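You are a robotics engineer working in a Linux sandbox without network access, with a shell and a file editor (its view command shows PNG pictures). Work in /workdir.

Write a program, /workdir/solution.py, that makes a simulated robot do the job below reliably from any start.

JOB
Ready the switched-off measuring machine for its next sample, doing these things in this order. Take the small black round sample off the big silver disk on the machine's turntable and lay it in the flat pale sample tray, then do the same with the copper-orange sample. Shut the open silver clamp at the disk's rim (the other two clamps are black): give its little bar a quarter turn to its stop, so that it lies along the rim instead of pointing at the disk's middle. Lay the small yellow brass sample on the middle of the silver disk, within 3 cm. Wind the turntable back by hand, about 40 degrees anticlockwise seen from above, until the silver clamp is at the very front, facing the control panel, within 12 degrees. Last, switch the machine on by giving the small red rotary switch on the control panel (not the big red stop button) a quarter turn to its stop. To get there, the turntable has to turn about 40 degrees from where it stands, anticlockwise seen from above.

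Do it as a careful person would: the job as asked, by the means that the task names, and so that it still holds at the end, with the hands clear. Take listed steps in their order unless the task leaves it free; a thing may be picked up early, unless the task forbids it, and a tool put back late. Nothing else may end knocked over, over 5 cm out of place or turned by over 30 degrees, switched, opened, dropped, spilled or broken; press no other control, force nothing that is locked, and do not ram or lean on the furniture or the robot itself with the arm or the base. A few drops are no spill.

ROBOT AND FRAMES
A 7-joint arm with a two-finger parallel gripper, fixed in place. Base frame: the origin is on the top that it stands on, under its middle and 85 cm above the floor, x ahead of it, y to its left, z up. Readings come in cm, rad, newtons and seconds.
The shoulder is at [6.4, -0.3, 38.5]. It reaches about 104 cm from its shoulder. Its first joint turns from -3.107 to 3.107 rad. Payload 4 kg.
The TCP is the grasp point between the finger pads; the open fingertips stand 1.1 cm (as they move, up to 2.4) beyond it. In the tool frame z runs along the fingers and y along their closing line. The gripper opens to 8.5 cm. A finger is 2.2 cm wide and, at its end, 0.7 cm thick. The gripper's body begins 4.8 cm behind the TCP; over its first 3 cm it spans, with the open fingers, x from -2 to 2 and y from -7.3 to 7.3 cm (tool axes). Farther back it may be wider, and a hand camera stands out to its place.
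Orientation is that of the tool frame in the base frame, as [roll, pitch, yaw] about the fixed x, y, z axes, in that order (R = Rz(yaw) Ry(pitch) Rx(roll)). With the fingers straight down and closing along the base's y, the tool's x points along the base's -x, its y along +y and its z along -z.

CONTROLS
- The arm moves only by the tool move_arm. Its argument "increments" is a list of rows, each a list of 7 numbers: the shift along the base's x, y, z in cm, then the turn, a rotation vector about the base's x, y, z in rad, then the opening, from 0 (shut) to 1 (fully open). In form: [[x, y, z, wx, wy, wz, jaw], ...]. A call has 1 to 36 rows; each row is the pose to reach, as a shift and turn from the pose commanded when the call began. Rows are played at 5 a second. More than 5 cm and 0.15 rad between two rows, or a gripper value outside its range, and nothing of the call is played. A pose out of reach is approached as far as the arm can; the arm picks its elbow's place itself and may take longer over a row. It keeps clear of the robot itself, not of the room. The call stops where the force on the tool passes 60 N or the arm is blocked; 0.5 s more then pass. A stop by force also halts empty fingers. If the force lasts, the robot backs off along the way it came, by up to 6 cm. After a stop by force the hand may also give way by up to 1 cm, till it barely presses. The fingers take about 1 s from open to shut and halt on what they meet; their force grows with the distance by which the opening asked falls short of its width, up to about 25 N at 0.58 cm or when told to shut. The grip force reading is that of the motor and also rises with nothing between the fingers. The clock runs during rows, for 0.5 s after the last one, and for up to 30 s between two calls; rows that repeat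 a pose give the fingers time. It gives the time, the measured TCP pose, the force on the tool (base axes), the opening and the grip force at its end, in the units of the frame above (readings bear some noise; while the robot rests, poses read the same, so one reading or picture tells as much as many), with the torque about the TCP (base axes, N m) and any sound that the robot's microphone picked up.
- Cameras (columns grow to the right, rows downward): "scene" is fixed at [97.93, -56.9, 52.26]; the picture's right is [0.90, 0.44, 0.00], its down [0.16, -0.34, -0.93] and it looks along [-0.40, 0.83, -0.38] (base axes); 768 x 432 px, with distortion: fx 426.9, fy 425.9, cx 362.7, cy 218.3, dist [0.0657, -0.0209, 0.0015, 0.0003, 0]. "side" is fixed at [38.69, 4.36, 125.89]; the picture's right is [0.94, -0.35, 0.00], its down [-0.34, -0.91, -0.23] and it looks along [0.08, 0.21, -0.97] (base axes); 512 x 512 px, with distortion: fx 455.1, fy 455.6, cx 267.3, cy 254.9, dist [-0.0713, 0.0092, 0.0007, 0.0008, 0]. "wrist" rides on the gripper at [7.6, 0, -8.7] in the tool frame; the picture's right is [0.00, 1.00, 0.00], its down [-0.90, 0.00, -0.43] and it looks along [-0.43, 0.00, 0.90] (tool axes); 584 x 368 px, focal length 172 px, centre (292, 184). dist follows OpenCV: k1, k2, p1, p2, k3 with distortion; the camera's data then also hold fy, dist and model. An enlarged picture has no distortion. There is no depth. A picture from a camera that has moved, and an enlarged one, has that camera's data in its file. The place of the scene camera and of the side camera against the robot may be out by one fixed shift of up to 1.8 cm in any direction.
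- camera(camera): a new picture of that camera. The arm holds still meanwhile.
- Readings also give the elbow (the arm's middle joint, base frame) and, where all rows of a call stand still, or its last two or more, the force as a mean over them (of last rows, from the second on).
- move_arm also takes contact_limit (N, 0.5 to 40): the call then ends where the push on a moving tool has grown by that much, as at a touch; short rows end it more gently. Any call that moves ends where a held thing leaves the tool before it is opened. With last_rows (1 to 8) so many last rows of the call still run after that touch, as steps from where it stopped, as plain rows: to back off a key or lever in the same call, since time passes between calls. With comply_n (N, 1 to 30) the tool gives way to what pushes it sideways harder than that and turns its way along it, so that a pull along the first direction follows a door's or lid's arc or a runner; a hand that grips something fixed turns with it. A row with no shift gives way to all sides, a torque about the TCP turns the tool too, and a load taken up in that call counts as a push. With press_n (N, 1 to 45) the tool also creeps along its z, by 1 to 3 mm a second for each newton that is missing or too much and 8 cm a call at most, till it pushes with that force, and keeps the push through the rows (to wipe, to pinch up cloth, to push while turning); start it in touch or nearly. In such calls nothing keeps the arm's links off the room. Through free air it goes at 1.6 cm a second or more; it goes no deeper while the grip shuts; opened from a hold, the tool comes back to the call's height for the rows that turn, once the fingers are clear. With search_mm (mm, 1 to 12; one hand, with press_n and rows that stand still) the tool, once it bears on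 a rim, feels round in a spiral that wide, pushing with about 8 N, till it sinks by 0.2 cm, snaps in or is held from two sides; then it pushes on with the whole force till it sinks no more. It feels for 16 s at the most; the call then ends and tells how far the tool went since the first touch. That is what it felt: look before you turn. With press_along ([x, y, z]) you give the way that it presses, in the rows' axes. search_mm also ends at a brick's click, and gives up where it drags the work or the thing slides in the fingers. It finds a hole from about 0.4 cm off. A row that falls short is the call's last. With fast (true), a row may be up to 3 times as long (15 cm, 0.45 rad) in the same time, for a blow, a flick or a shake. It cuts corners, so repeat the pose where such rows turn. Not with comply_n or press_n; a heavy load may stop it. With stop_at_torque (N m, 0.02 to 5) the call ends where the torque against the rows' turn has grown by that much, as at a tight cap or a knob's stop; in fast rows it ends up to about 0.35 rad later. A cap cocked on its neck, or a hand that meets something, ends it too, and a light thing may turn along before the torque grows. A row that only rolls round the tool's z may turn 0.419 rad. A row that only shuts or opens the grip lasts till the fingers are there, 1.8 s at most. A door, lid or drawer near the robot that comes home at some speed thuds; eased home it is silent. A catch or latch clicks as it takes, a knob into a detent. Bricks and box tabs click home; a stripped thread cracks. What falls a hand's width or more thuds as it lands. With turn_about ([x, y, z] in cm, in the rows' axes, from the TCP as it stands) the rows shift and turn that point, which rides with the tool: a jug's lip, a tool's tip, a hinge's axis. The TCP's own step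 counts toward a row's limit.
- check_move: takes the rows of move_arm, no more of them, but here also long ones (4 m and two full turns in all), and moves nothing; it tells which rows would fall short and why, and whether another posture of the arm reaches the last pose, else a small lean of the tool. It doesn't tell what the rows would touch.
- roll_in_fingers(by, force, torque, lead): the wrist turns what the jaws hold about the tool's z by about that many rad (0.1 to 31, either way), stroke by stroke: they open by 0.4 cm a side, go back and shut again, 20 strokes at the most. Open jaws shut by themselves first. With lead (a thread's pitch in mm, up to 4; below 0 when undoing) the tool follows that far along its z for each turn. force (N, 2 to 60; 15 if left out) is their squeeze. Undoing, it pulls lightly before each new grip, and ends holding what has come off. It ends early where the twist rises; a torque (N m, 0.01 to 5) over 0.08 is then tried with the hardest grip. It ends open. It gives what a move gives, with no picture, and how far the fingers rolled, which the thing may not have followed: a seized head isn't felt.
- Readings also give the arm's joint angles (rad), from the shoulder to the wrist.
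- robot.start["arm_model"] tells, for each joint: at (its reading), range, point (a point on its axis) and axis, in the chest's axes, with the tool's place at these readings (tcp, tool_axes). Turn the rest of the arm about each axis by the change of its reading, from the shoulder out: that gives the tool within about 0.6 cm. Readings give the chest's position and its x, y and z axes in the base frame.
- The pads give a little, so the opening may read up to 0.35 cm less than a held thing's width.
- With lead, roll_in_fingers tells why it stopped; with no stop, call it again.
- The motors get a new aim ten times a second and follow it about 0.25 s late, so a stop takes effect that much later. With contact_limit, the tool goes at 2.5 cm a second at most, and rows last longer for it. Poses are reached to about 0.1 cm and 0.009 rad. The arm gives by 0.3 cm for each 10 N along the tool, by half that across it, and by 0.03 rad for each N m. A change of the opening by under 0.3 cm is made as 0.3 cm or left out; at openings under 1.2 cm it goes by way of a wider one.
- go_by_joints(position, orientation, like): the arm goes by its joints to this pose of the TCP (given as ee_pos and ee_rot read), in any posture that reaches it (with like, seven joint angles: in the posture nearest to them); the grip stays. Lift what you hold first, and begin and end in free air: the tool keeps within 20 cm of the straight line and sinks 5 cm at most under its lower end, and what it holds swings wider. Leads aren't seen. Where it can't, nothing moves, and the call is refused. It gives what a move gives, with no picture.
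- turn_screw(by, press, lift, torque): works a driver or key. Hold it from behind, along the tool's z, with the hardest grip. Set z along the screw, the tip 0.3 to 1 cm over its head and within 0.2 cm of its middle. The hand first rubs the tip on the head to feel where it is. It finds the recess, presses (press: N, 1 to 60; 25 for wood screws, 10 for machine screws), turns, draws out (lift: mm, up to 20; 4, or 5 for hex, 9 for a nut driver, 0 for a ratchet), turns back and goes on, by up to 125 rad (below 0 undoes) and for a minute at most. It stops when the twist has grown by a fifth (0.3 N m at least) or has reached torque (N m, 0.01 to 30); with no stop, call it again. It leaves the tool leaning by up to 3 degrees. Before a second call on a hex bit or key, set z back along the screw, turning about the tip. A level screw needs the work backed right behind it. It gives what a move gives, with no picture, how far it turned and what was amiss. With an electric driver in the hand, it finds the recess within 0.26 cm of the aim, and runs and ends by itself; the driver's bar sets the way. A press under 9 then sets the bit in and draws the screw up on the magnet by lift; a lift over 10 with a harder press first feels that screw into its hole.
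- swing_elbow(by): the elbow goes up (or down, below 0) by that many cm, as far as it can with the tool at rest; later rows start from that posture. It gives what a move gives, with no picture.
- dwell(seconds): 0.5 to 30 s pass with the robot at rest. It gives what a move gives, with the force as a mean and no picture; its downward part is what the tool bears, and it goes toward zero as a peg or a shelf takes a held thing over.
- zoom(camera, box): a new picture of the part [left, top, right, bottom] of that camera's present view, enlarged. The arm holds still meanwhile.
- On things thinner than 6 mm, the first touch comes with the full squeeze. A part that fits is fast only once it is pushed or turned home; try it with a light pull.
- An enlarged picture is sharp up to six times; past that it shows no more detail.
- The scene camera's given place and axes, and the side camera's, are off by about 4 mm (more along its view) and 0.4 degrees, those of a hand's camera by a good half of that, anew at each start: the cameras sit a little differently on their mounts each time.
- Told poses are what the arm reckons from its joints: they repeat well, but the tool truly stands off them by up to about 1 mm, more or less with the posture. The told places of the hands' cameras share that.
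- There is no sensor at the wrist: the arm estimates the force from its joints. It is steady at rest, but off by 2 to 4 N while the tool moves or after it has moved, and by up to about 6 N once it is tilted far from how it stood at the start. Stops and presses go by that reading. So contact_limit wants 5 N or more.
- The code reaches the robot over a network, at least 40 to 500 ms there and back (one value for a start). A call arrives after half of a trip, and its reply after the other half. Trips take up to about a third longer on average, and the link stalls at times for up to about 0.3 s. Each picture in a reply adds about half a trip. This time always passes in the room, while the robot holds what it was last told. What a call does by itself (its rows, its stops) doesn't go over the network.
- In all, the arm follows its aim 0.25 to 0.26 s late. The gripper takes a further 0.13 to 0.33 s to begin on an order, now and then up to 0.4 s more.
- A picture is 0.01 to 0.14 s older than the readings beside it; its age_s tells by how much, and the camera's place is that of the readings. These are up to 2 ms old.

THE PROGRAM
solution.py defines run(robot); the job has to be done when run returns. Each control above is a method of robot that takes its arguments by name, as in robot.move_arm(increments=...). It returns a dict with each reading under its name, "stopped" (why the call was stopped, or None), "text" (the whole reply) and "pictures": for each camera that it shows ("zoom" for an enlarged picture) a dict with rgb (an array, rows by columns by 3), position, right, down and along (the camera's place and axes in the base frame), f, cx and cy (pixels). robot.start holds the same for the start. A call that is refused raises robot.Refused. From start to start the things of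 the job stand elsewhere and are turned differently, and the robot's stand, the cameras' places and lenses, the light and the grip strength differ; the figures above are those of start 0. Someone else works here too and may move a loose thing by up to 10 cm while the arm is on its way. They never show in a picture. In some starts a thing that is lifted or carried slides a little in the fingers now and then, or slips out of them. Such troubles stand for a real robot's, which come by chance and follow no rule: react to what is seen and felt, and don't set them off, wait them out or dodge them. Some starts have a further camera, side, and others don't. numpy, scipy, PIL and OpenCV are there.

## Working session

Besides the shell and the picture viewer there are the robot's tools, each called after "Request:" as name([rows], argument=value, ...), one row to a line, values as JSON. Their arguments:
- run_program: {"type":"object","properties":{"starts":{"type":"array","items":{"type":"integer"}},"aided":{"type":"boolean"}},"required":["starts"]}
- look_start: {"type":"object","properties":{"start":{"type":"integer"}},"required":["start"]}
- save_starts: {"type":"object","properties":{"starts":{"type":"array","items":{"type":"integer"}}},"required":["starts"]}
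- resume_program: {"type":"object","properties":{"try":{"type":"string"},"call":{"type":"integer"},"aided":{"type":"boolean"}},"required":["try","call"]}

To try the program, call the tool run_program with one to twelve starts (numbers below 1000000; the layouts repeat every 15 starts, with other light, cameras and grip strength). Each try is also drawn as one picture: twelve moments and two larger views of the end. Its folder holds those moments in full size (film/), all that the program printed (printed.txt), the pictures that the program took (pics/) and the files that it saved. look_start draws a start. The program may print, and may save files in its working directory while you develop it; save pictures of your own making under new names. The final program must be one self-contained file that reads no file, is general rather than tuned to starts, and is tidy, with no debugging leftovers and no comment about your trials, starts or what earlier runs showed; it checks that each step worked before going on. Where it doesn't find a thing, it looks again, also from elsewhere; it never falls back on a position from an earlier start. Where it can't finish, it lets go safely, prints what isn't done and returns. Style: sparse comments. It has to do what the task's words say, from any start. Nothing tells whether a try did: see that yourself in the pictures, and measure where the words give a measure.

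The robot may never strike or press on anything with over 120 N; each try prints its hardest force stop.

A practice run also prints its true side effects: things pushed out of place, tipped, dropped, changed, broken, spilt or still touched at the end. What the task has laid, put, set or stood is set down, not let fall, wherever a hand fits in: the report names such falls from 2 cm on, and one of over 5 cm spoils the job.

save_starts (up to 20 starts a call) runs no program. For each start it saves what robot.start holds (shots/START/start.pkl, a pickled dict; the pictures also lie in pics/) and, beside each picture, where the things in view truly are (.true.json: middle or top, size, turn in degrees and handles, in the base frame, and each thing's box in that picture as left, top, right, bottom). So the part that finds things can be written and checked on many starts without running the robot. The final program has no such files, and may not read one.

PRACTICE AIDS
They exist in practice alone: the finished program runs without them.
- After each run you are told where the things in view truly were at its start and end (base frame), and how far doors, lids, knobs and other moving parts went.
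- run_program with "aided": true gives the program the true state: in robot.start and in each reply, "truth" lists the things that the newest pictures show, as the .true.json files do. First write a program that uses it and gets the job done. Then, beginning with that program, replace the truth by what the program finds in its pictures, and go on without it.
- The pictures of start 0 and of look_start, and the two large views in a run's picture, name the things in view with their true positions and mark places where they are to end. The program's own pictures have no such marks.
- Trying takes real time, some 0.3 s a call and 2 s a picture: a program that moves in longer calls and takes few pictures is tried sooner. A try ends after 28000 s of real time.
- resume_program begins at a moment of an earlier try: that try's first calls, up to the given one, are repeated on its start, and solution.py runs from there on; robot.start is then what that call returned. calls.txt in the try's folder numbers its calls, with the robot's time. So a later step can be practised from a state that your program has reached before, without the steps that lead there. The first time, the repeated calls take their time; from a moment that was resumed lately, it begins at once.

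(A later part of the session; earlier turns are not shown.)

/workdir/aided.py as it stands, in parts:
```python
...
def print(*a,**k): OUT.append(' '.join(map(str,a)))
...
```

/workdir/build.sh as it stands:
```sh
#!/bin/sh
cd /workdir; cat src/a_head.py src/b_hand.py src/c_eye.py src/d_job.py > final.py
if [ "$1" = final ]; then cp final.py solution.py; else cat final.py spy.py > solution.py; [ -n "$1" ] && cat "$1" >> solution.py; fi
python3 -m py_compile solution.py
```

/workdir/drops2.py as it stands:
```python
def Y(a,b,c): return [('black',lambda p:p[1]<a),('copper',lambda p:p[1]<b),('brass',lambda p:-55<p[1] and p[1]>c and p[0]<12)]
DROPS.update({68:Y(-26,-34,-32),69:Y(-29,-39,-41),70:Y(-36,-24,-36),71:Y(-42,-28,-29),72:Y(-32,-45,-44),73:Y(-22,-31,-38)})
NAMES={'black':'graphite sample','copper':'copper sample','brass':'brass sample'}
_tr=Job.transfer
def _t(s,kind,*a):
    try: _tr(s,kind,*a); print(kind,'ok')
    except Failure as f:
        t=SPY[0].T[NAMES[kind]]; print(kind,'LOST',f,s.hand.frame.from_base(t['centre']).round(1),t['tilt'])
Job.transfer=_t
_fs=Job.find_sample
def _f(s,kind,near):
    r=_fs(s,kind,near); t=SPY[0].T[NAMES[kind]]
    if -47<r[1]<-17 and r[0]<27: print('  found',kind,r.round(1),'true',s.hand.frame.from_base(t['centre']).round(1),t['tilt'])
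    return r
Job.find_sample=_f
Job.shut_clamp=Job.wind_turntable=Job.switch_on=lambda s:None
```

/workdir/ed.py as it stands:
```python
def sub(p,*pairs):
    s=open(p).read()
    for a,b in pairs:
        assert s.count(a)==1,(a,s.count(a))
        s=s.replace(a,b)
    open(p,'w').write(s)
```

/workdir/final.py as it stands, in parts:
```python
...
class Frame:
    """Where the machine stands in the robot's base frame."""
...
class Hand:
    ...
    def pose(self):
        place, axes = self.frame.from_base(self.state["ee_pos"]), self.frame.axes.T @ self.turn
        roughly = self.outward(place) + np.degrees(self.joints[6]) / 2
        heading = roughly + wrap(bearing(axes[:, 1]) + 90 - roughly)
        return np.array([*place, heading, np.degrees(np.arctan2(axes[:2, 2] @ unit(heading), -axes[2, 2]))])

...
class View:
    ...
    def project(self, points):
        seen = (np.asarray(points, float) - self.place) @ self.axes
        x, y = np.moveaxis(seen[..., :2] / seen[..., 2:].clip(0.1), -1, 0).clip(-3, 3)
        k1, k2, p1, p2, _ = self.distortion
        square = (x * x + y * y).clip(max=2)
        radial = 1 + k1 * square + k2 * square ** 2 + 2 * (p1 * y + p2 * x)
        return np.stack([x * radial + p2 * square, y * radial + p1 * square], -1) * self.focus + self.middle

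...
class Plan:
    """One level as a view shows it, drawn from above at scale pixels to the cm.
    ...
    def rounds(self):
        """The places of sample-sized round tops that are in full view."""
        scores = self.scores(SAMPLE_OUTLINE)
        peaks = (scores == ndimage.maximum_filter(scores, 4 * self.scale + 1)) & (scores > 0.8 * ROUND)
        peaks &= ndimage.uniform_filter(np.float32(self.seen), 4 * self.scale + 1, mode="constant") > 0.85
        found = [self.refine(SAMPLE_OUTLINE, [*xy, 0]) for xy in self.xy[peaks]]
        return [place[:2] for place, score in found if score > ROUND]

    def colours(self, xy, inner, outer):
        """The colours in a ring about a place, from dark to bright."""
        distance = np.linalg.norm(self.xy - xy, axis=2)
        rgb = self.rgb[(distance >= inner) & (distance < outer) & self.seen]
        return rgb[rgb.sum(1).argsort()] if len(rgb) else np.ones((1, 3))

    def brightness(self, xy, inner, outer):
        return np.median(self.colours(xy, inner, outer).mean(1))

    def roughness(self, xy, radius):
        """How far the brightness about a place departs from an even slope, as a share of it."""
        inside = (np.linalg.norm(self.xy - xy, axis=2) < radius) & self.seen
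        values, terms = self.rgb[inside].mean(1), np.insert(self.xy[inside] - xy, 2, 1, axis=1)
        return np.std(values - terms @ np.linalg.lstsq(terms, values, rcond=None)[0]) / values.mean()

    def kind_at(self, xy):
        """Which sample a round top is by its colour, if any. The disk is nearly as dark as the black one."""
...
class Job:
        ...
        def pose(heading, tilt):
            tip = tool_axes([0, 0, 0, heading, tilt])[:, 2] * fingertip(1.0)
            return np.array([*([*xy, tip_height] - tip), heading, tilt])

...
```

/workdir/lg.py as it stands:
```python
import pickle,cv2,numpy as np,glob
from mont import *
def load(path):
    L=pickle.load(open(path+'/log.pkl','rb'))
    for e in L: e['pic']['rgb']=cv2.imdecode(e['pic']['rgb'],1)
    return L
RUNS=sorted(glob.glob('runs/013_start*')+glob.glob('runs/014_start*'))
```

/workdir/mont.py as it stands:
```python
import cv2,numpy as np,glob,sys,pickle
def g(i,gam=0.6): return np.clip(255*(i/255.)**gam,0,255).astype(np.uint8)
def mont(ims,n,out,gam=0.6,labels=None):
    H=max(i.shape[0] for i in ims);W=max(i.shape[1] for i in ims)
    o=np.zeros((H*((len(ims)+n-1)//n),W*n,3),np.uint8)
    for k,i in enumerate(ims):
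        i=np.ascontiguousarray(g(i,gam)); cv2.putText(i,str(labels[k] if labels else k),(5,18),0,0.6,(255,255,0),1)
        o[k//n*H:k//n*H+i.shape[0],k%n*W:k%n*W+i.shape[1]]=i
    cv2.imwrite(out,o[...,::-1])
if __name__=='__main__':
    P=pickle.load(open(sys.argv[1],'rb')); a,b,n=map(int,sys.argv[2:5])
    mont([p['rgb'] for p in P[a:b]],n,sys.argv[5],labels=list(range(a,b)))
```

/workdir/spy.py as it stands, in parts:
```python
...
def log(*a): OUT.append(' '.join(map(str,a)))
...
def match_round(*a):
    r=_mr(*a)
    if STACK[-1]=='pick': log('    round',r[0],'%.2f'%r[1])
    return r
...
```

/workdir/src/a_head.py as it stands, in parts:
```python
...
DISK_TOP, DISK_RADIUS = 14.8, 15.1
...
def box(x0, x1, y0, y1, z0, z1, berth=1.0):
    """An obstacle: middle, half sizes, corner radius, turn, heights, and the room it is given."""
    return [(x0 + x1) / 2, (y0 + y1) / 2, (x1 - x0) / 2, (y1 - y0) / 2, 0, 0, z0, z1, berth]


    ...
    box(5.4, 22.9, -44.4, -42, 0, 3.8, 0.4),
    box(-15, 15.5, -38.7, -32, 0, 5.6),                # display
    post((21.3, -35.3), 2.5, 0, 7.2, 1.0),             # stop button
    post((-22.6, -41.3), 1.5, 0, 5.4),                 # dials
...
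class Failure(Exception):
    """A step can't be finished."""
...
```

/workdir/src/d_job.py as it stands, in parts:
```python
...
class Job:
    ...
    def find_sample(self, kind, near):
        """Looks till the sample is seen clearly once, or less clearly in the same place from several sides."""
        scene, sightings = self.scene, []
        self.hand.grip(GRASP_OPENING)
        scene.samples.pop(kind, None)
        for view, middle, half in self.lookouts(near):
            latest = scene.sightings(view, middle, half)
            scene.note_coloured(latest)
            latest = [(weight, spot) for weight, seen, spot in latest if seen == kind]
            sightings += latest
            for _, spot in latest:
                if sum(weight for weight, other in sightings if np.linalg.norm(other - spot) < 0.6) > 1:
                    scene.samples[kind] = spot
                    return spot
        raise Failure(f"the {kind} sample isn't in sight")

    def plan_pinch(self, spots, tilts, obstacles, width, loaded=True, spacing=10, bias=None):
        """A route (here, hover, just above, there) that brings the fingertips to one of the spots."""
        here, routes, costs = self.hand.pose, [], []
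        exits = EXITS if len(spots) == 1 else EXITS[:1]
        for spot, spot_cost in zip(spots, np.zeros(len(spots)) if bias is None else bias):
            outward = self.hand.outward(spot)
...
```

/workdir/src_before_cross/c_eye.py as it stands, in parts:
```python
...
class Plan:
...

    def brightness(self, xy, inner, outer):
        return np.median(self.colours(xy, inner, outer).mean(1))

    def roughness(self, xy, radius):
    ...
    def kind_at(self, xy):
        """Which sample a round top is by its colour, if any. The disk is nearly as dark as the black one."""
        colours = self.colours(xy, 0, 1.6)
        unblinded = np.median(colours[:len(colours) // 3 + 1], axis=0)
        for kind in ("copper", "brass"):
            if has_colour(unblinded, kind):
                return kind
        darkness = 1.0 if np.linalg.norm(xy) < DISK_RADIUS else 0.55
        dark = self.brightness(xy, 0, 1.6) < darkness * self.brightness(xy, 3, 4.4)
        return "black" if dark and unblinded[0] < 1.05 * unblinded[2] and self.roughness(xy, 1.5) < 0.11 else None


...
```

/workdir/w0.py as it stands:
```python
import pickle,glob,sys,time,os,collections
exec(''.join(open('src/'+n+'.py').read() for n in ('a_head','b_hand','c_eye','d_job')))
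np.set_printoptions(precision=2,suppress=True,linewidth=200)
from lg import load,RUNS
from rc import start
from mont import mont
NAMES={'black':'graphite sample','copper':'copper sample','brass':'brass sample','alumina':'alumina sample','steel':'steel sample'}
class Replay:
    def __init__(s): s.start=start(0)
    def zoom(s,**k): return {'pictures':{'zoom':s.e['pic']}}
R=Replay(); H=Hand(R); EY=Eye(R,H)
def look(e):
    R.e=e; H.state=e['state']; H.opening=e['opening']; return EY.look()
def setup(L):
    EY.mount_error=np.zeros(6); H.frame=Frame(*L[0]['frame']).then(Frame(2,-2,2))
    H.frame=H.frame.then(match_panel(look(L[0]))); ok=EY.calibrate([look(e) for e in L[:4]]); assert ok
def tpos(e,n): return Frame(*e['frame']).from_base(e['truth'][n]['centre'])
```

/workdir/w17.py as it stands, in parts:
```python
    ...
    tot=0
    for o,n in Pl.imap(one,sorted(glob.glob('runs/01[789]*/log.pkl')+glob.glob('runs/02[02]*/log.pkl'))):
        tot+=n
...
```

Request:
run_program(starts=[68,69,70,71], aided=true)

```text
start 68: the program ran to its end; ended at 361 s after 187 calls; force stops 0; side effects: sample brass doesn't lie flat; picture: runs/024_start68/film.png
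truly, at the start (base frame, cm): graphite sample middle [41.8, 60.0, 15.5], turned 0.0 degrees; sample tray middle [86.8, 8.0, 0.5], turned -83.0 degrees; copper sample middle [35.3, 54.6, 15.3], turned -51.0 degrees; front disk clamp middle [30.9, 48.1, 15.2], turned to 90.0 degrees (shut 0.0, open 90.0); brass sample middle [68.2, -3.9, 0.6], turned 52.0 degrees; middle of the circular disk top [41.8, 60.0, 14.8], turned -40.0 degrees; turntable middle [41.8, 60.0, 11.2], turned to -40.0 degrees (shut 0.0, open 360.0); mains switch middle [19.5, 25.7, 4.0], turned to 0.0 degrees (shut 0.0, open 90.0); black sensor lead middle [50.0, 58.0, 38.5]; black filter lead middle [50.6, 59.2, 39.1]; home key middle [48.5, 16.8, 3.5], slid to -0.0 (shut 0.0, open 0.2); emergency stop middle [62.8, 24.7, 5.5], slid to -0.0 (shut 0.0, open 0.6); zero key middle [53.5, 16.8, 3.5], slid to -0.0 (shut 0.0, open 0.2); jog right key middle [42.2, 17.2, 3.5], slid to -0.0 (shut 0.0, open 0.2); measure key middle [58.5, 16.8, 3.5], slid to -0.0 (shut 0.0, open 0.2); jog up key middle [38.6, 19.3, 3.5], slid to -0.0 (shut 0.0, open 0.2)
truly, at the end (base frame, cm): graphite sample middle [86.2, 3.9, 1.0], turned -66.0 degrees; sample tray middle [86.8, 8.0, 0.5], turned -83.0 degrees; copper sample middle [89.7, 7.3, 0.8], turned -129.0 degrees; front disk clamp middle [30.9, 48.1, 15.2], turned to 90.0 degrees (shut 0.0, open 90.0); brass sample middle [41.4, 20.6, 4.1], turned 146.0 degrees; middle of the circular disk top [41.8, 60.0, 14.8], turned -40.0 degrees; turntable middle [41.8, 60.0, 11.2], turned to -40.0 degrees (shut 0.0, open 360.0); mains switch middle [19.5, 25.7, 4.0], turned to 0.0 degrees (shut 0.0, open 90.0); jog right key middle [42.2, 17.2, 3.5], slid to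 -0.0 (shut 0.0, open 0.2); jog down key middle [38.6, 15.4, 3.5], slid to -0.0 (shut 0.0, open 0.2); jog up key middle [38.6, 19.3, 3.5], slid to -0.0 (shut 0.0, open 0.2); jog left key middle [35.0, 17.2, 3.5], slid to -0.0 (shut 0.0, open 0.2); home key middle [48.5, 16.8, 3.5], slid to -0.0 (shut 0.0, open 0.2); zero key middle [53.5, 16.8, 3.5], slid to -0.0 (shut 0.0, open 0.2); speed dial middle [28.8, 18.7, 4.0], turned to 60.0 degrees (shut 0.0, open 120.0); measure key middle [58.5, 16.8, 3.5], slid to -0.0 (shut 0.0, open 0.2)
truly, parts that move: front disk clamp turns from 0 (shut) to 90 (open) degrees: 90 at the start, 90 to 90 on the way, 90 at the end; turntable turns from 0 (shut) to 360 (open) degrees: -40 at the start, -40 to -40 on the way, -40 at the end; mains switch turns from 0 (shut) to 90 (open) degrees: 0 at the start, 0 to 0 on the way, 0 at the end; home key slides from 0 (shut) to 2 (open) mm: -0 at the start, -0 to -0 on the way, -0 at the end; emergency stop slides from 0 (shut) to 6 (open) mm: -0 at the start, -0 to -0 on the way, -0 at the end; zero key slides from 0 (shut) to 2 (open) mm: -0 at the start, -0 to -0 on the way, -0 at the end; jog right key slides from 0 (shut) to 2 (open) mm: -0 at the start, -0 to -0 on the way, -0 at the end; measure key slides from 0 (shut) to 2 (open) mm: -0 at the start, -0 to -0 on the way, -0 at the end
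  found black [ -5.6 -25.    9.1] true [ -5.5 -25.    9.8] 0
black ok
  found copper [ -3.9 -30.    2.4] true [ -3.7 -29.9   2.9] 35
copper ok
brass LOST the brass sample isn't in sight [ -0.3 -39.4   4.1] 14

start 69: the program ran to its end; ended at 668 s after 315 calls; force stops 0; side effects: sample graphite was dropped, not set down; graphite sample was let fall 5 cm into its place; picture: runs/024_start69/film.png
truly, at the start (base frame, cm): graphite sample middle [36.8, 60.0, 15.5], turned 0.0 degrees; sample tray middle [87.4, 7.7, 0.5], turned -113.0 degrees; copper sample middle [38.1, 54.2, 15.3], turned 97.0 degrees; front disk clamp middle [25.9, 48.1, 15.2], turned to 90.0 degrees (shut 0.0, open 90.0); brass sample middle [79.2, -9.5, 0.6], turned -142.0 degrees; middle of the circular disk top [36.8, 60.0, 14.8], turned -40.0 degrees; turntable middle [36.8, 60.0, 11.2], turned to -40.0 degrees (shut 0.0, open 360.0); mains switch middle [14.5, 25.7, 4.0], turned to 0.0 degrees (shut 0.0, open 90.0); black sensor lead middle [45.0, 58.0, 38.5]; black filter lead middle [45.6, 59.2, 39.1]; sensor drum middle [51.0, 59.7, 29.1], turned to 0.0 degrees (shut 0.0, open 10.0); emergency stop middle [57.8, 24.7, 5.5], slid to -0.0 (shut 0.0, open 0.6); sensor head middle [60.6, 63.8, 42.7], slid to 0.0 (shut 0.0, open 5.0); zero key middle [48.5, 16.8, 3.5], slid to -0.0 (shut 0.0, open 0.2); home key middle [43.5, 16.8, 3.5], slid to -0.0 (shut 0.0, open 0.2); measure key middle [53.5, 16.8, 3.5], slid to -0.0 (shut 0.0, open 0.2)
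truly, at the end (base frame, cm): graphite sample middle [34.4, 32.4, 3.1], turned -159.0 degrees; sample tray middle [87.4, 7.7, 0.5], turned -113.0 degrees; copper sample middle [87.1, 3.7, 0.8], turned 54.0 degrees; front disk clamp middle [25.9, 48.1, 15.2], turned to 90.0 degrees (shut 0.0, open 90.0); brass sample middle [36.9, 60.3, 15.4], turned 35.0 degrees; middle of the circular disk top [36.8, 60.0, 14.8], turned -40.0 degrees; turntable middle [36.8, 60.0, 11.2], turned to -40.0 degrees (shut 0.0, open 360.0); mains switch middle [14.5, 25.7, 4.0], turned to 0.0 degrees (shut 0.0, open 90.0); jog right key middle [37.2, 17.2, 3.5], slid to -0.0 (shut 0.0, open 0.2); jog down key middle [33.6, 15.4, 3.5], slid to -0.0 (shut 0.0, open 0.2); jog up key middle [33.6, 19.3, 3.5], slid to -0.0 (shut 0.0, open 0.2); home key middle [43.5, 16.8, 3.5], slid to -0.0 (shut 0.0, open 0.2); jog left key middle [30.0, 17.2, 3.5], slid to -0.0 (shut 0.0, open 0.2); zero key middle [48.5, 16.8, 3.5], slid to -0.0 (shut 0.0, open 0.2); speed dial middle [23.8, 18.7, 4.0], turned to 60.0 degrees (shut 0.0, open 120.0); measure key middle [53.5, 16.8, 3.5], slid to -0.0 (shut 0.0, open 0.2)
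truly, parts that move: front disk clamp turns from 0 (shut) to 90 (open) degrees: 90 at the start, 90 to 90 on the way, 90 at the end; turntable turns from 0 (shut) to 360 (open) degrees: -40 at the start, -40 to -40 on the way, -40 at the end; mains switch turns from 0 (shut) to 90 (open) degrees: 0 at the start, 0 to 0 on the way, 0 at the end; sensor drum turns from 0 (shut) to 10 (open) degrees: 0 at the start, 0 to 0 on the way, 0 at the end; emergency stop slides from 0 (shut) to 6 (open) mm: -0 at the start, -0 to -0 on the way, -0 at the end; sensor head slides from 0 (shut) to 50 (open) mm: 0 at the start, 0 to 0 on the way, 0 at the end; zero key slides from 0 (shut) to 2 (open) mm: -0 at the start, -0 to -0 on the way, -0 at the end; home key slides from 0 (shut) to 2 (open) mm: -0 at the start, -0 to -0 on the way, -0 at the end
  found black [ -2.4 -27.7   2.4] true [ -2.6 -27.6   3.1] 180
  found black [ -2.4 -27.7   2.4] true [ -2.6 -27.6   3.1] 180
  found black [ -2.5 -27.7   2.4] true [ -2.6 -27.6   3.1] 180
  found black [ -2.4 -27.7   2.4] true [ -2.6 -27.6   3.1] 180
  found black [ -2.5 -27.7   2.4] true [ -2.6 -27.6   3.1] 180
  found black [ -2.5 -27.7   2.4] true [ -2.6 -27.6   3.1] 180
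  found black [ -2.4 -27.7   2.4] true [ -2.6 -27.6   3.1] 180
  found black [ -2.5 -27.7   2.4] true [ -2.6 -27.6   3.1] 180
black LOST the black sample isn't in its place [ -2.6 -27.6   3.1] 180
  found copper [  0.1 -39.9   3.8] true [ -0.1 -39.7   3.9] 11
copper ok
  found brass [  4.6 -44.3   3. ] true [  4.5 -44.3   4.1] 15
brass ok

start 70: the program ran to its end; ended at 347 s after 151 calls; force stops 0; side effects: sample graphite doesn't lie flat; picture: runs/024_start70/film.png
truly, at the start (base frame, cm): graphite sample middle [36.8, 60.0, 15.5], turned 0.0 degrees; sample tray middle [76.5, 19.7, 0.5], turned 90.0 degrees; copper sample middle [30.2, 53.6, 15.3], turned -54.0 degrees; front disk clamp middle [25.9, 48.1, 15.2], turned to 90.0 degrees (shut 0.0, open 90.0); brass sample middle [64.5, -4.2, 0.6], turned 57.0 degrees; middle of the circular disk top [36.8, 60.0, 14.8], turned -40.0 degrees; turntable middle [36.8, 60.0, 11.2], turned to -40.0 degrees (shut 0.0, open 360.0); mains switch middle [14.5, 25.7, 4.0], turned to 0.0 degrees (shut 0.0, open 90.0); arm head middle [17.0, 65.3, 44.2], slid to 0.0 (shut 0.0, open 7.2); black sensor lead middle [45.0, 58.0, 38.5]; black trigger lead middle [20.5, 63.0, 59.9]; black filter lead middle [45.6, 59.2, 39.1]; grey probe lead middle [19.9, 64.1, 63.9]; grey shutter lead middle [19.8, 65.4, 63.2]; sensor drum middle [51.0, 59.7, 29.1], turned to 0.0 degrees (shut 0.0, open 10.0); second belt pulley middle [14.4, 49.8, 11.3], turned to 358.1 degrees (shut 0.0, open 360.0)
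truly, at the end (base frame, cm): graphite sample middle [33.1, 22.2, 4.5], turned 8.0 degrees; sample tray middle [76.5, 19.7, 0.5], turned 90.0 degrees; copper sample middle [76.4, 23.7, 0.8], turned -138.0 degrees; front disk clamp middle [25.9, 48.1, 15.2], turned to 90.0 degrees (shut 0.0, open 90.0); brass sample middle [36.9, 60.2, 15.4], turned 158.0 degrees; middle of the circular disk top [36.8, 60.0, 14.8], turned -40.0 degrees; turntable middle [36.8, 60.0, 11.2], turned to -40.0 degrees (shut 0.0, open 360.0); mains switch middle [14.5, 25.7, 4.0], turned to 0.0 degrees (shut 0.0, open 90.0); jog right key middle [37.2, 17.2, 3.5], slid to -0.0 (shut 0.0, open 0.2); jog down key middle [33.6, 15.4, 3.5], slid to -0.0 (shut 0.0, open 0.2); jog up key middle [33.6, 19.3, 3.5], slid to -0.0 (shut 0.0, open 0.2); jog left key middle [30.0, 17.2, 3.5], slid to -0.0 (shut 0.0, open 0.2); home key middle [43.5, 16.8, 3.5], slid to -0.0 (shut 0.0, open 0.2); zero key middle [48.5, 16.8, 3.5], slid to -0.0 (shut 0.0, open 0.2); speed dial middle [23.8, 18.7, 4.0], turned to 60.0 degrees (shut 0.0, open 120.0); measure key middle [53.5, 16.8, 3.5], slid to -0.0 (shut 0.0, open 0.2)
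truly, parts that move: front disk clamp turns from 0 (shut) to 90 (open) degrees: 90 at the start, 90 to 90 on the way, 90 at the end; turntable turns from 0 (shut) to 360 (open) degrees: -40 at the start, -40 to -40 on the way, -40 at the end; mains switch turns from 0 (shut) to 90 (open) degrees: 0 at the start, 0 to 0 on the way, 0 at the end; arm head slides from 0 (shut) to 72 (open) mm: 0 at the start, 0 to 0 on the way, 0 at the end; sensor drum turns from 0 (shut) to 10 (open) degrees: 0 at the start, 0 to 0 on the way, 0 at the end; second belt pulley turns from 0 (shut) to 360 (open) degrees: 358.1 at the start, 358.1 to 358.1 on the way, 358.1 at the end; jog right key slides from 0 (shut) to 2 (open) mm: -0 at the start, -0 to -0 on the way, -0 at the end; jog down key slides from 0 (shut) to 2 (open) mm: -0 at the start, -0 to -0 on the way, -0 at the end
black LOST the black sample isn't in sight [ -1.6 -37.7   4.5] 29
  found copper [ -4.7 -23.6   9.1] true [ -4.6 -23.3   9.6] 0
copper ok
  found brass [  0.5 -39.8   3.8] true [  0.6 -39.6   4. ] 11
  found brass [  0.6 -39.9   3.8] true [  0.6 -39.6   4. ] 11
brass ok

start 71: the program ran to its end; ended at 362 s after 168 calls; force stops 0; side effects: sample copper was dropped, not set down; sample copper doesn't lie flat; sample brass doesn't lie flat; copper sample was let fall 9 cm into its place; brass sample was let fall 5 cm into its place; picture: runs/024_start71/film.png
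truly, at the start (base frame, cm): graphite sample middle [36.8, 60.0, 15.5], turned 0.0 degrees; sample tray middle [75.9, 9.7, 0.5], turned 97.0 degrees; copper sample middle [25.6, 57.6, 15.3], turned -50.0 degrees; front disk clamp middle [25.9, 48.1, 15.2], turned to 90.0 degrees (shut 0.0, open 90.0); brass sample middle [55.1, 10.7, 0.6], turned -49.0 degrees; middle of the circular disk top [36.8, 60.0, 14.8], turned -40.0 degrees; turntable middle [36.8, 60.0, 11.2], turned to -40.0 degrees (shut 0.0, open 360.0); mains switch middle [14.5, 25.7, 4.0], turned to 0.0 degrees (shut 0.0, open 90.0); arm head middle [17.0, 65.3, 44.2], slid to 0.0 (shut 0.0, open 7.2); black trigger lead middle [20.5, 63.0, 59.9]; grey probe lead middle [19.9, 64.1, 63.9]; grey shutter lead middle [19.8, 65.4, 63.2]; blue air hose middle [-6.4, 49.7, 19.7]; red air hose middle [-7.3, 51.9, 20.0]; arm carriage middle [6.0, 75.3, 49.8], slid to 0.0 (shut 0.0, open 13.8); second belt pulley middle [14.4, 49.8, 11.3], turned to 358.1 degrees (shut 0.0, open 360.0)
truly, at the end (base frame, cm): graphite sample middle [75.8, 13.8, 1.0], turned -54.0 degrees; sample tray middle [75.9, 9.7, 0.5], turned 97.0 degrees; copper sample middle [31.3, 29.2, 1.9], turned 7.0 degrees; front disk clamp middle [25.9, 48.1, 15.2], turned to 90.0 degrees (shut 0.0, open 90.0); brass sample middle [33.4, 30.7, 3.7], turned -63.0 degrees; middle of the circular disk top [36.8, 60.0, 14.8], turned -40.0 degrees; turntable middle [36.8, 60.0, 11.2], turned to -40.0 degrees (shut 0.0, open 360.0); mains switch middle [14.5, 25.7, 4.0], turned to 0.0 degrees (shut 0.0, open 90.0); jog right key middle [37.2, 17.2, 3.5], slid to -0.0 (shut 0.0, open 0.2); jog down key middle [33.6, 15.4, 3.5], slid to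 -0.0 (shut 0.0, open 0.2); jog up key middle [33.6, 19.3, 3.5], slid to -0.0 (shut 0.0, open 0.2); home key middle [43.5, 16.8, 3.5], slid to -0.0 (shut 0.0, open 0.2); jog left key middle [30.0, 17.2, 3.5], slid to -0.0 (shut 0.0, open 0.2); zero key middle [48.5, 16.8, 3.5], slid to -0.0 (shut 0.0, open 0.2); speed dial middle [23.8, 18.7, 4.0], turned to 60.0 degrees (shut 0.0, open 120.0); measure key middle [53.5, 16.8, 3.5], slid to -0.0 (shut 0.0, open 0.2)
truly, parts that move: front disk clamp turns from 0 (shut) to 90 (open) degrees: 90 at the start, 90 to 90 on the way, 90 at the end; turntable turns from 0 (shut) to 360 (open) degrees: -40 at the start, -40 to -40 on the way, -40 at the end; mains switch turns from 0 (shut) to 90 (open) degrees: 0 at the start, 0 to 0 on the way, 0 at the end; arm head slides from 0 (shut) to 72 (open) mm: 0 at the start, 0 to 0 on the way, 0 at the end; arm carriage slides from 0 (shut) to 138 (open) mm: 0 at the start, 0 to 0 on the way, 0 at the end; second belt pulley turns from 0 (shut) to 360 (open) degrees: 358.1 at the start, 358.1 to 358.1 on the way, 358.1 at the end; jog right key slides from 0 (shut) to 2 (open) mm: -0 at the start, -0 to -0 on the way, -0 at the end; jog down key slides from 0 (shut) to 2 (open) mm: -0 at the start, -0 to -0 on the way, -0 at the end
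  found black [  1.6 -41.1   3.8] true [  1.7 -40.7   4.2] 15
black ok
copper LOST the copper sample isn't in sight [ -4.8 -30.9   2. ] 95
brass LOST the brass sample isn't in sight [ -3.4 -29.2   3.7] 23
```

```bash
cd /workdir && cat > w28.py <<'E'
from w0 import *
def dec(e):
    p=dict(e['pic']); p['rgb']=cv2.imdecode(p['rgb'],1); return dict(e,pic=p)
ims=[]
for run,k,c in (('024_start68','brass',(-0.3,-39.4,4.1)),('024_start70','black',(-1.6,-37.7,4.5)),('024_start71','brass',(-3.4,-29.2,3.7))):
    A=pickle.load(open('runs/%s/log.pkl'%run,'rb')); c=np.array(c); n=0
    for e in A:
        if e['tag']!='find_sample' or NAMES[k] not in e['truth'] or np.linalg.norm(tpos(e,NAMES[k])-c)>0.5: continue
        e=dec(e); H.frame=Frame(*e['frame']); EY.mount_error=e['err']; v=look(e); px=v.project(c); h,w=v.clear.shape
        if 0<px[0]<w and 0<px[1]<h and v.clear[int(px[1]),int(px[0])] and n<5:
            n+=1; P=Plan(v,c,6,4.2,10); R_=P.rounds(); s=match_round(v,c-[0,0,.6],1.2)
            print(run,e['n'],H.pose.round(),s[0],round(s[1],2),[(r,P.kind_at(r),P.roughness(r,1.5).round(2),P.brightness(r,0,1.6).round(),P.brightness(r,3,4.4).round(),P.colours(r,0,1.6)[100].round()) for r in R_])
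            P=Plan(v,c,6,4.2,18); ims.append(np.uint8((P.rgb*1.3).clip(0,255))[::-1])
mont(ims,5,'/tmp/a.png')
E
python3 w28.py
```

```text
024_start68 156 [  0. -32.  26.  80.  25.] [ -0.49 -39.64   3.5 ] 0.52 [(array([ -0.5 , -39.79]), 'brass', np.float64(0.02), np.float32(83.0), np.float32(127.0), array([109.,  89.,  46.], dtype=float32))]
024_start68 158 [ -4. -38.  19.  80.  12.] [ -0.46 -39.59   3.5 ] 0.49 [(array([ -0.41, -39.7 ]), 'brass', np.float64(0.02), np.float32(89.0), np.float32(113.0), array([112.,  94.,  49.], dtype=float32))]
024_start68 170 [  8. -55.  25.   5.  20.] [ -0.51 -39.49   3.5 ] 0.27 []
024_start68 179 [ -0. -54.  26.  70.  25.] [ -0.54 -39.44   3.5 ] 0.62 [(array([ -0.56, -39.18]), 'brass', np.float64(0.02), np.float32(68.0), np.float32(81.0), array([91., 74., 35.], dtype=float32))]
024_start70 37 [ -2. -42.  17.  32.  -0.] [ -1.58 -37.9    3.9 ] 0.44 [(array([ -2.15, -37.95]), None, np.float64(0.02), np.float32(44.0), np.float32(49.0), array([37., 43., 50.], dtype=float32))]
024_start70 40 [  2. -51.  13.  93.  30.] [ -1.82 -37.79   3.9 ] 0.43 [(array([ -2.02, -37.08]), None, np.float64(0.02), np.float32(42.0), np.float32(10.0), array([34., 41., 48.], dtype=float32))]
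024_start70 51 [ -0. -54.  26.  70.  25.] [ -1.77 -37.87   3.9 ] 0.4 [(array([ -1.76, -37.91]), None, np.float64(0.02), np.float32(45.0), np.float32(45.0), array([39., 43., 49.], dtype=float32))]
024_start70 53 [ -0. -32.  26.  80.  25.] [ -1.63 -37.71   3.9 ] 0.47 [(array([ -1.65, -38.03]), None, np.float64(0.15), np.float32(53.0), np.float32(64.0), array([26., 30., 36.], dtype=float32))]
024_start70 55 [ -4. -38.  19.  80.  12.] [ -1.74 -37.82   3.9 ] 0.47 [(array([ -1.67, -38.7 ]), None, np.float64(0.16), np.float32(49.0), np.float32(103.0), array([41., 47., 55.], dtype=float32))]
024_start71 135 [  0. -32.  26.  80.  25.] [ -3.33 -29.49   3.1 ] 0.63 [(array([ -3.35, -29.48]), 'brass', np.float64(0.05), np.float32(60.0), np.float32(52.0), array([47., 42., 20.], dtype=float32))]
024_start71 137 [ -4. -38.  19.  80.  12.] [ -3.53 -29.55   3.1 ] 0.49 [(array([ -3.5, -29.5]), 'brass', np.float64(0.09), np.float32(51.0), np.float32(46.0), array([33., 31., 15.], dtype=float32))]
024_start71 160 [  0. -54.  26.  70.  25.] [ -3.49 -29.53   3.1 ] 0.36 [(array([ -3.54, -29.43]), 'brass', np.float64(0.27), np.float32(23.0), np.float32(41.0), array([22., 21.,  9.], dtype=float32))]
```

View /tmp/a.png

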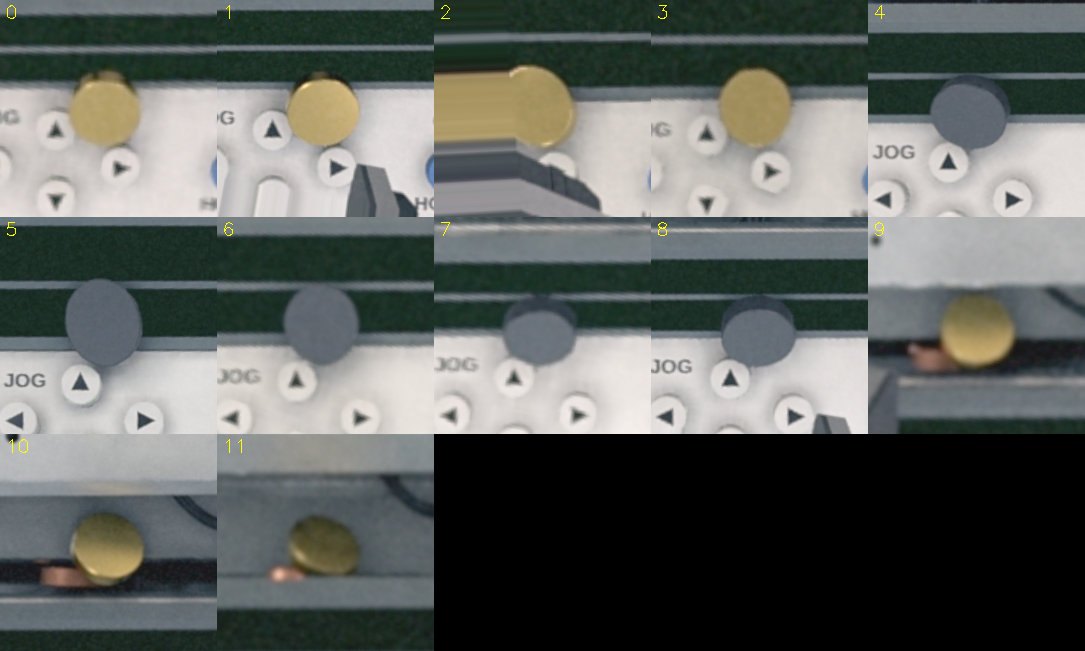

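```bash
cd /workdir && python3 - <<'E'
from ed import sub
sub('src/a_head.py',
("    box(-15, 15.5, -38.7, -32, 0, 5.6),                # display\n",
 "    box(-15, 15.5, -38.5, -32.3, 0, 4.1, 0.6),         # sloping display\n    box(-15, 15.5, -36.4, -32.3, 0, 5.1, 0.6),\n    box(-15, 15.5, -34.4, -32.3, 0, 6.1, 0.6),\n"))
sub('src/c_eye.py',
("""    def brightness(self, xy, inner, outer):
        return np.median(self.colours(xy, inner, outer).mean(1))
""","""    def brightness(self, xy, inner, outer, quantile=0.5):
        return np.quantile(self.colours(xy, inner, outer).mean(1), quantile)
"""),
("""        darkness = 1.0 if np.linalg.norm(xy) < DISK_RADIUS else 0.55
        dark = self.brightness(xy, 0, 1.6) < darkness * self.brightness(xy, 3, 4.4)
""","""        darkness, quantile = (1.0, 0.5) if np.linalg.norm(xy) < DISK_RADIUS else (0.55, 0.75)
        dark = self.brightness(xy, 0, 1.6) < darkness * self.brightness(xy, 3, 4.4, quantile)
"""))
sub('src/d_job.py',
('''        """Looks till the sample is seen clearly once, or less clearly in the same place from several sides."""
        scene, sightings = self.scene, []
''','''        """Looks till the sample is seen clearly once, or less clearly in the same place from several sides."""
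        scene, sightings, best = self.scene, [], 0
'''),
("""            for _, spot in latest:
                if sum(weight for weight, other in sightings if np.linalg.norm(other - spot) < 0.6) > 1:
                    scene.samples[kind] = spot
                    return spot
        raise Failure(f"the {kind} sample isn't in sight")
""","""            for _, spot in latest:
                support = sum(weight for weight, other in sightings if np.linalg.norm((other - spot)[:2]) < 0.8)
                if support > best:
                    best, likeliest = support, spot
            if best > 1:
                break
        if best < 0.45:
            raise Failure(f"the {kind} sample isn't in sight")
        scene.samples[kind] = likeliest
        return likeliest
"""))
E
sed -i "s#glob.glob('runs/02\[02\]\*/log.pkl')#glob.glob('runs/02[024]*/log.pkl')#" w17.py && time python3 w17.py | cut -c1-150
```

```text
019_start47 #50 brass [ 21.88 -43.44   3.8 ] w 0.20 miss 23.3 from [ 27.98 -41.98  23.95]
020_start51 #81 copper [ 40.65 -54.17   0.  ] w 0.43 miss 1.0 from [ 28.86 -54.88  12.81]
020_start51 #84 copper [ 40.75 -54.3    0.  ] w 0.53 miss 1.0 from [ 31.62 -61.62  12.81]
020_start51 #132 brass [ 20.24 -43.63   3.8 ] w 0.10 miss 233.8 from [  0.61 -41.65  16.13]
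020_start56 #48 brass [ 21.69 -43.86   3.8 ] w 0.19 miss 6.6 from [ 27.96 -41.9   24.02]
024_start68 #174 brass [ 21.65 -43.93   3.8 ] w 0.16 miss 22.4 from [ 28.02 -41.93  23.99]
024_start71 #40 black [  1.7 -41.7   3.8] w 0.42 miss 1.0 from [  2.95 -57.67  12.81]
655
real	2m32.355s
user	4m48.377s
sys	0m8.987s
```

```bash
cd /workdir && sed -i 's/73:Y(-22,-31,-38)})/73:Y(-22,-37,-38),74:Y(-37,-31,-34)})/' drops2.py && ./build.sh drops2.py
```

```text
(no output)
```

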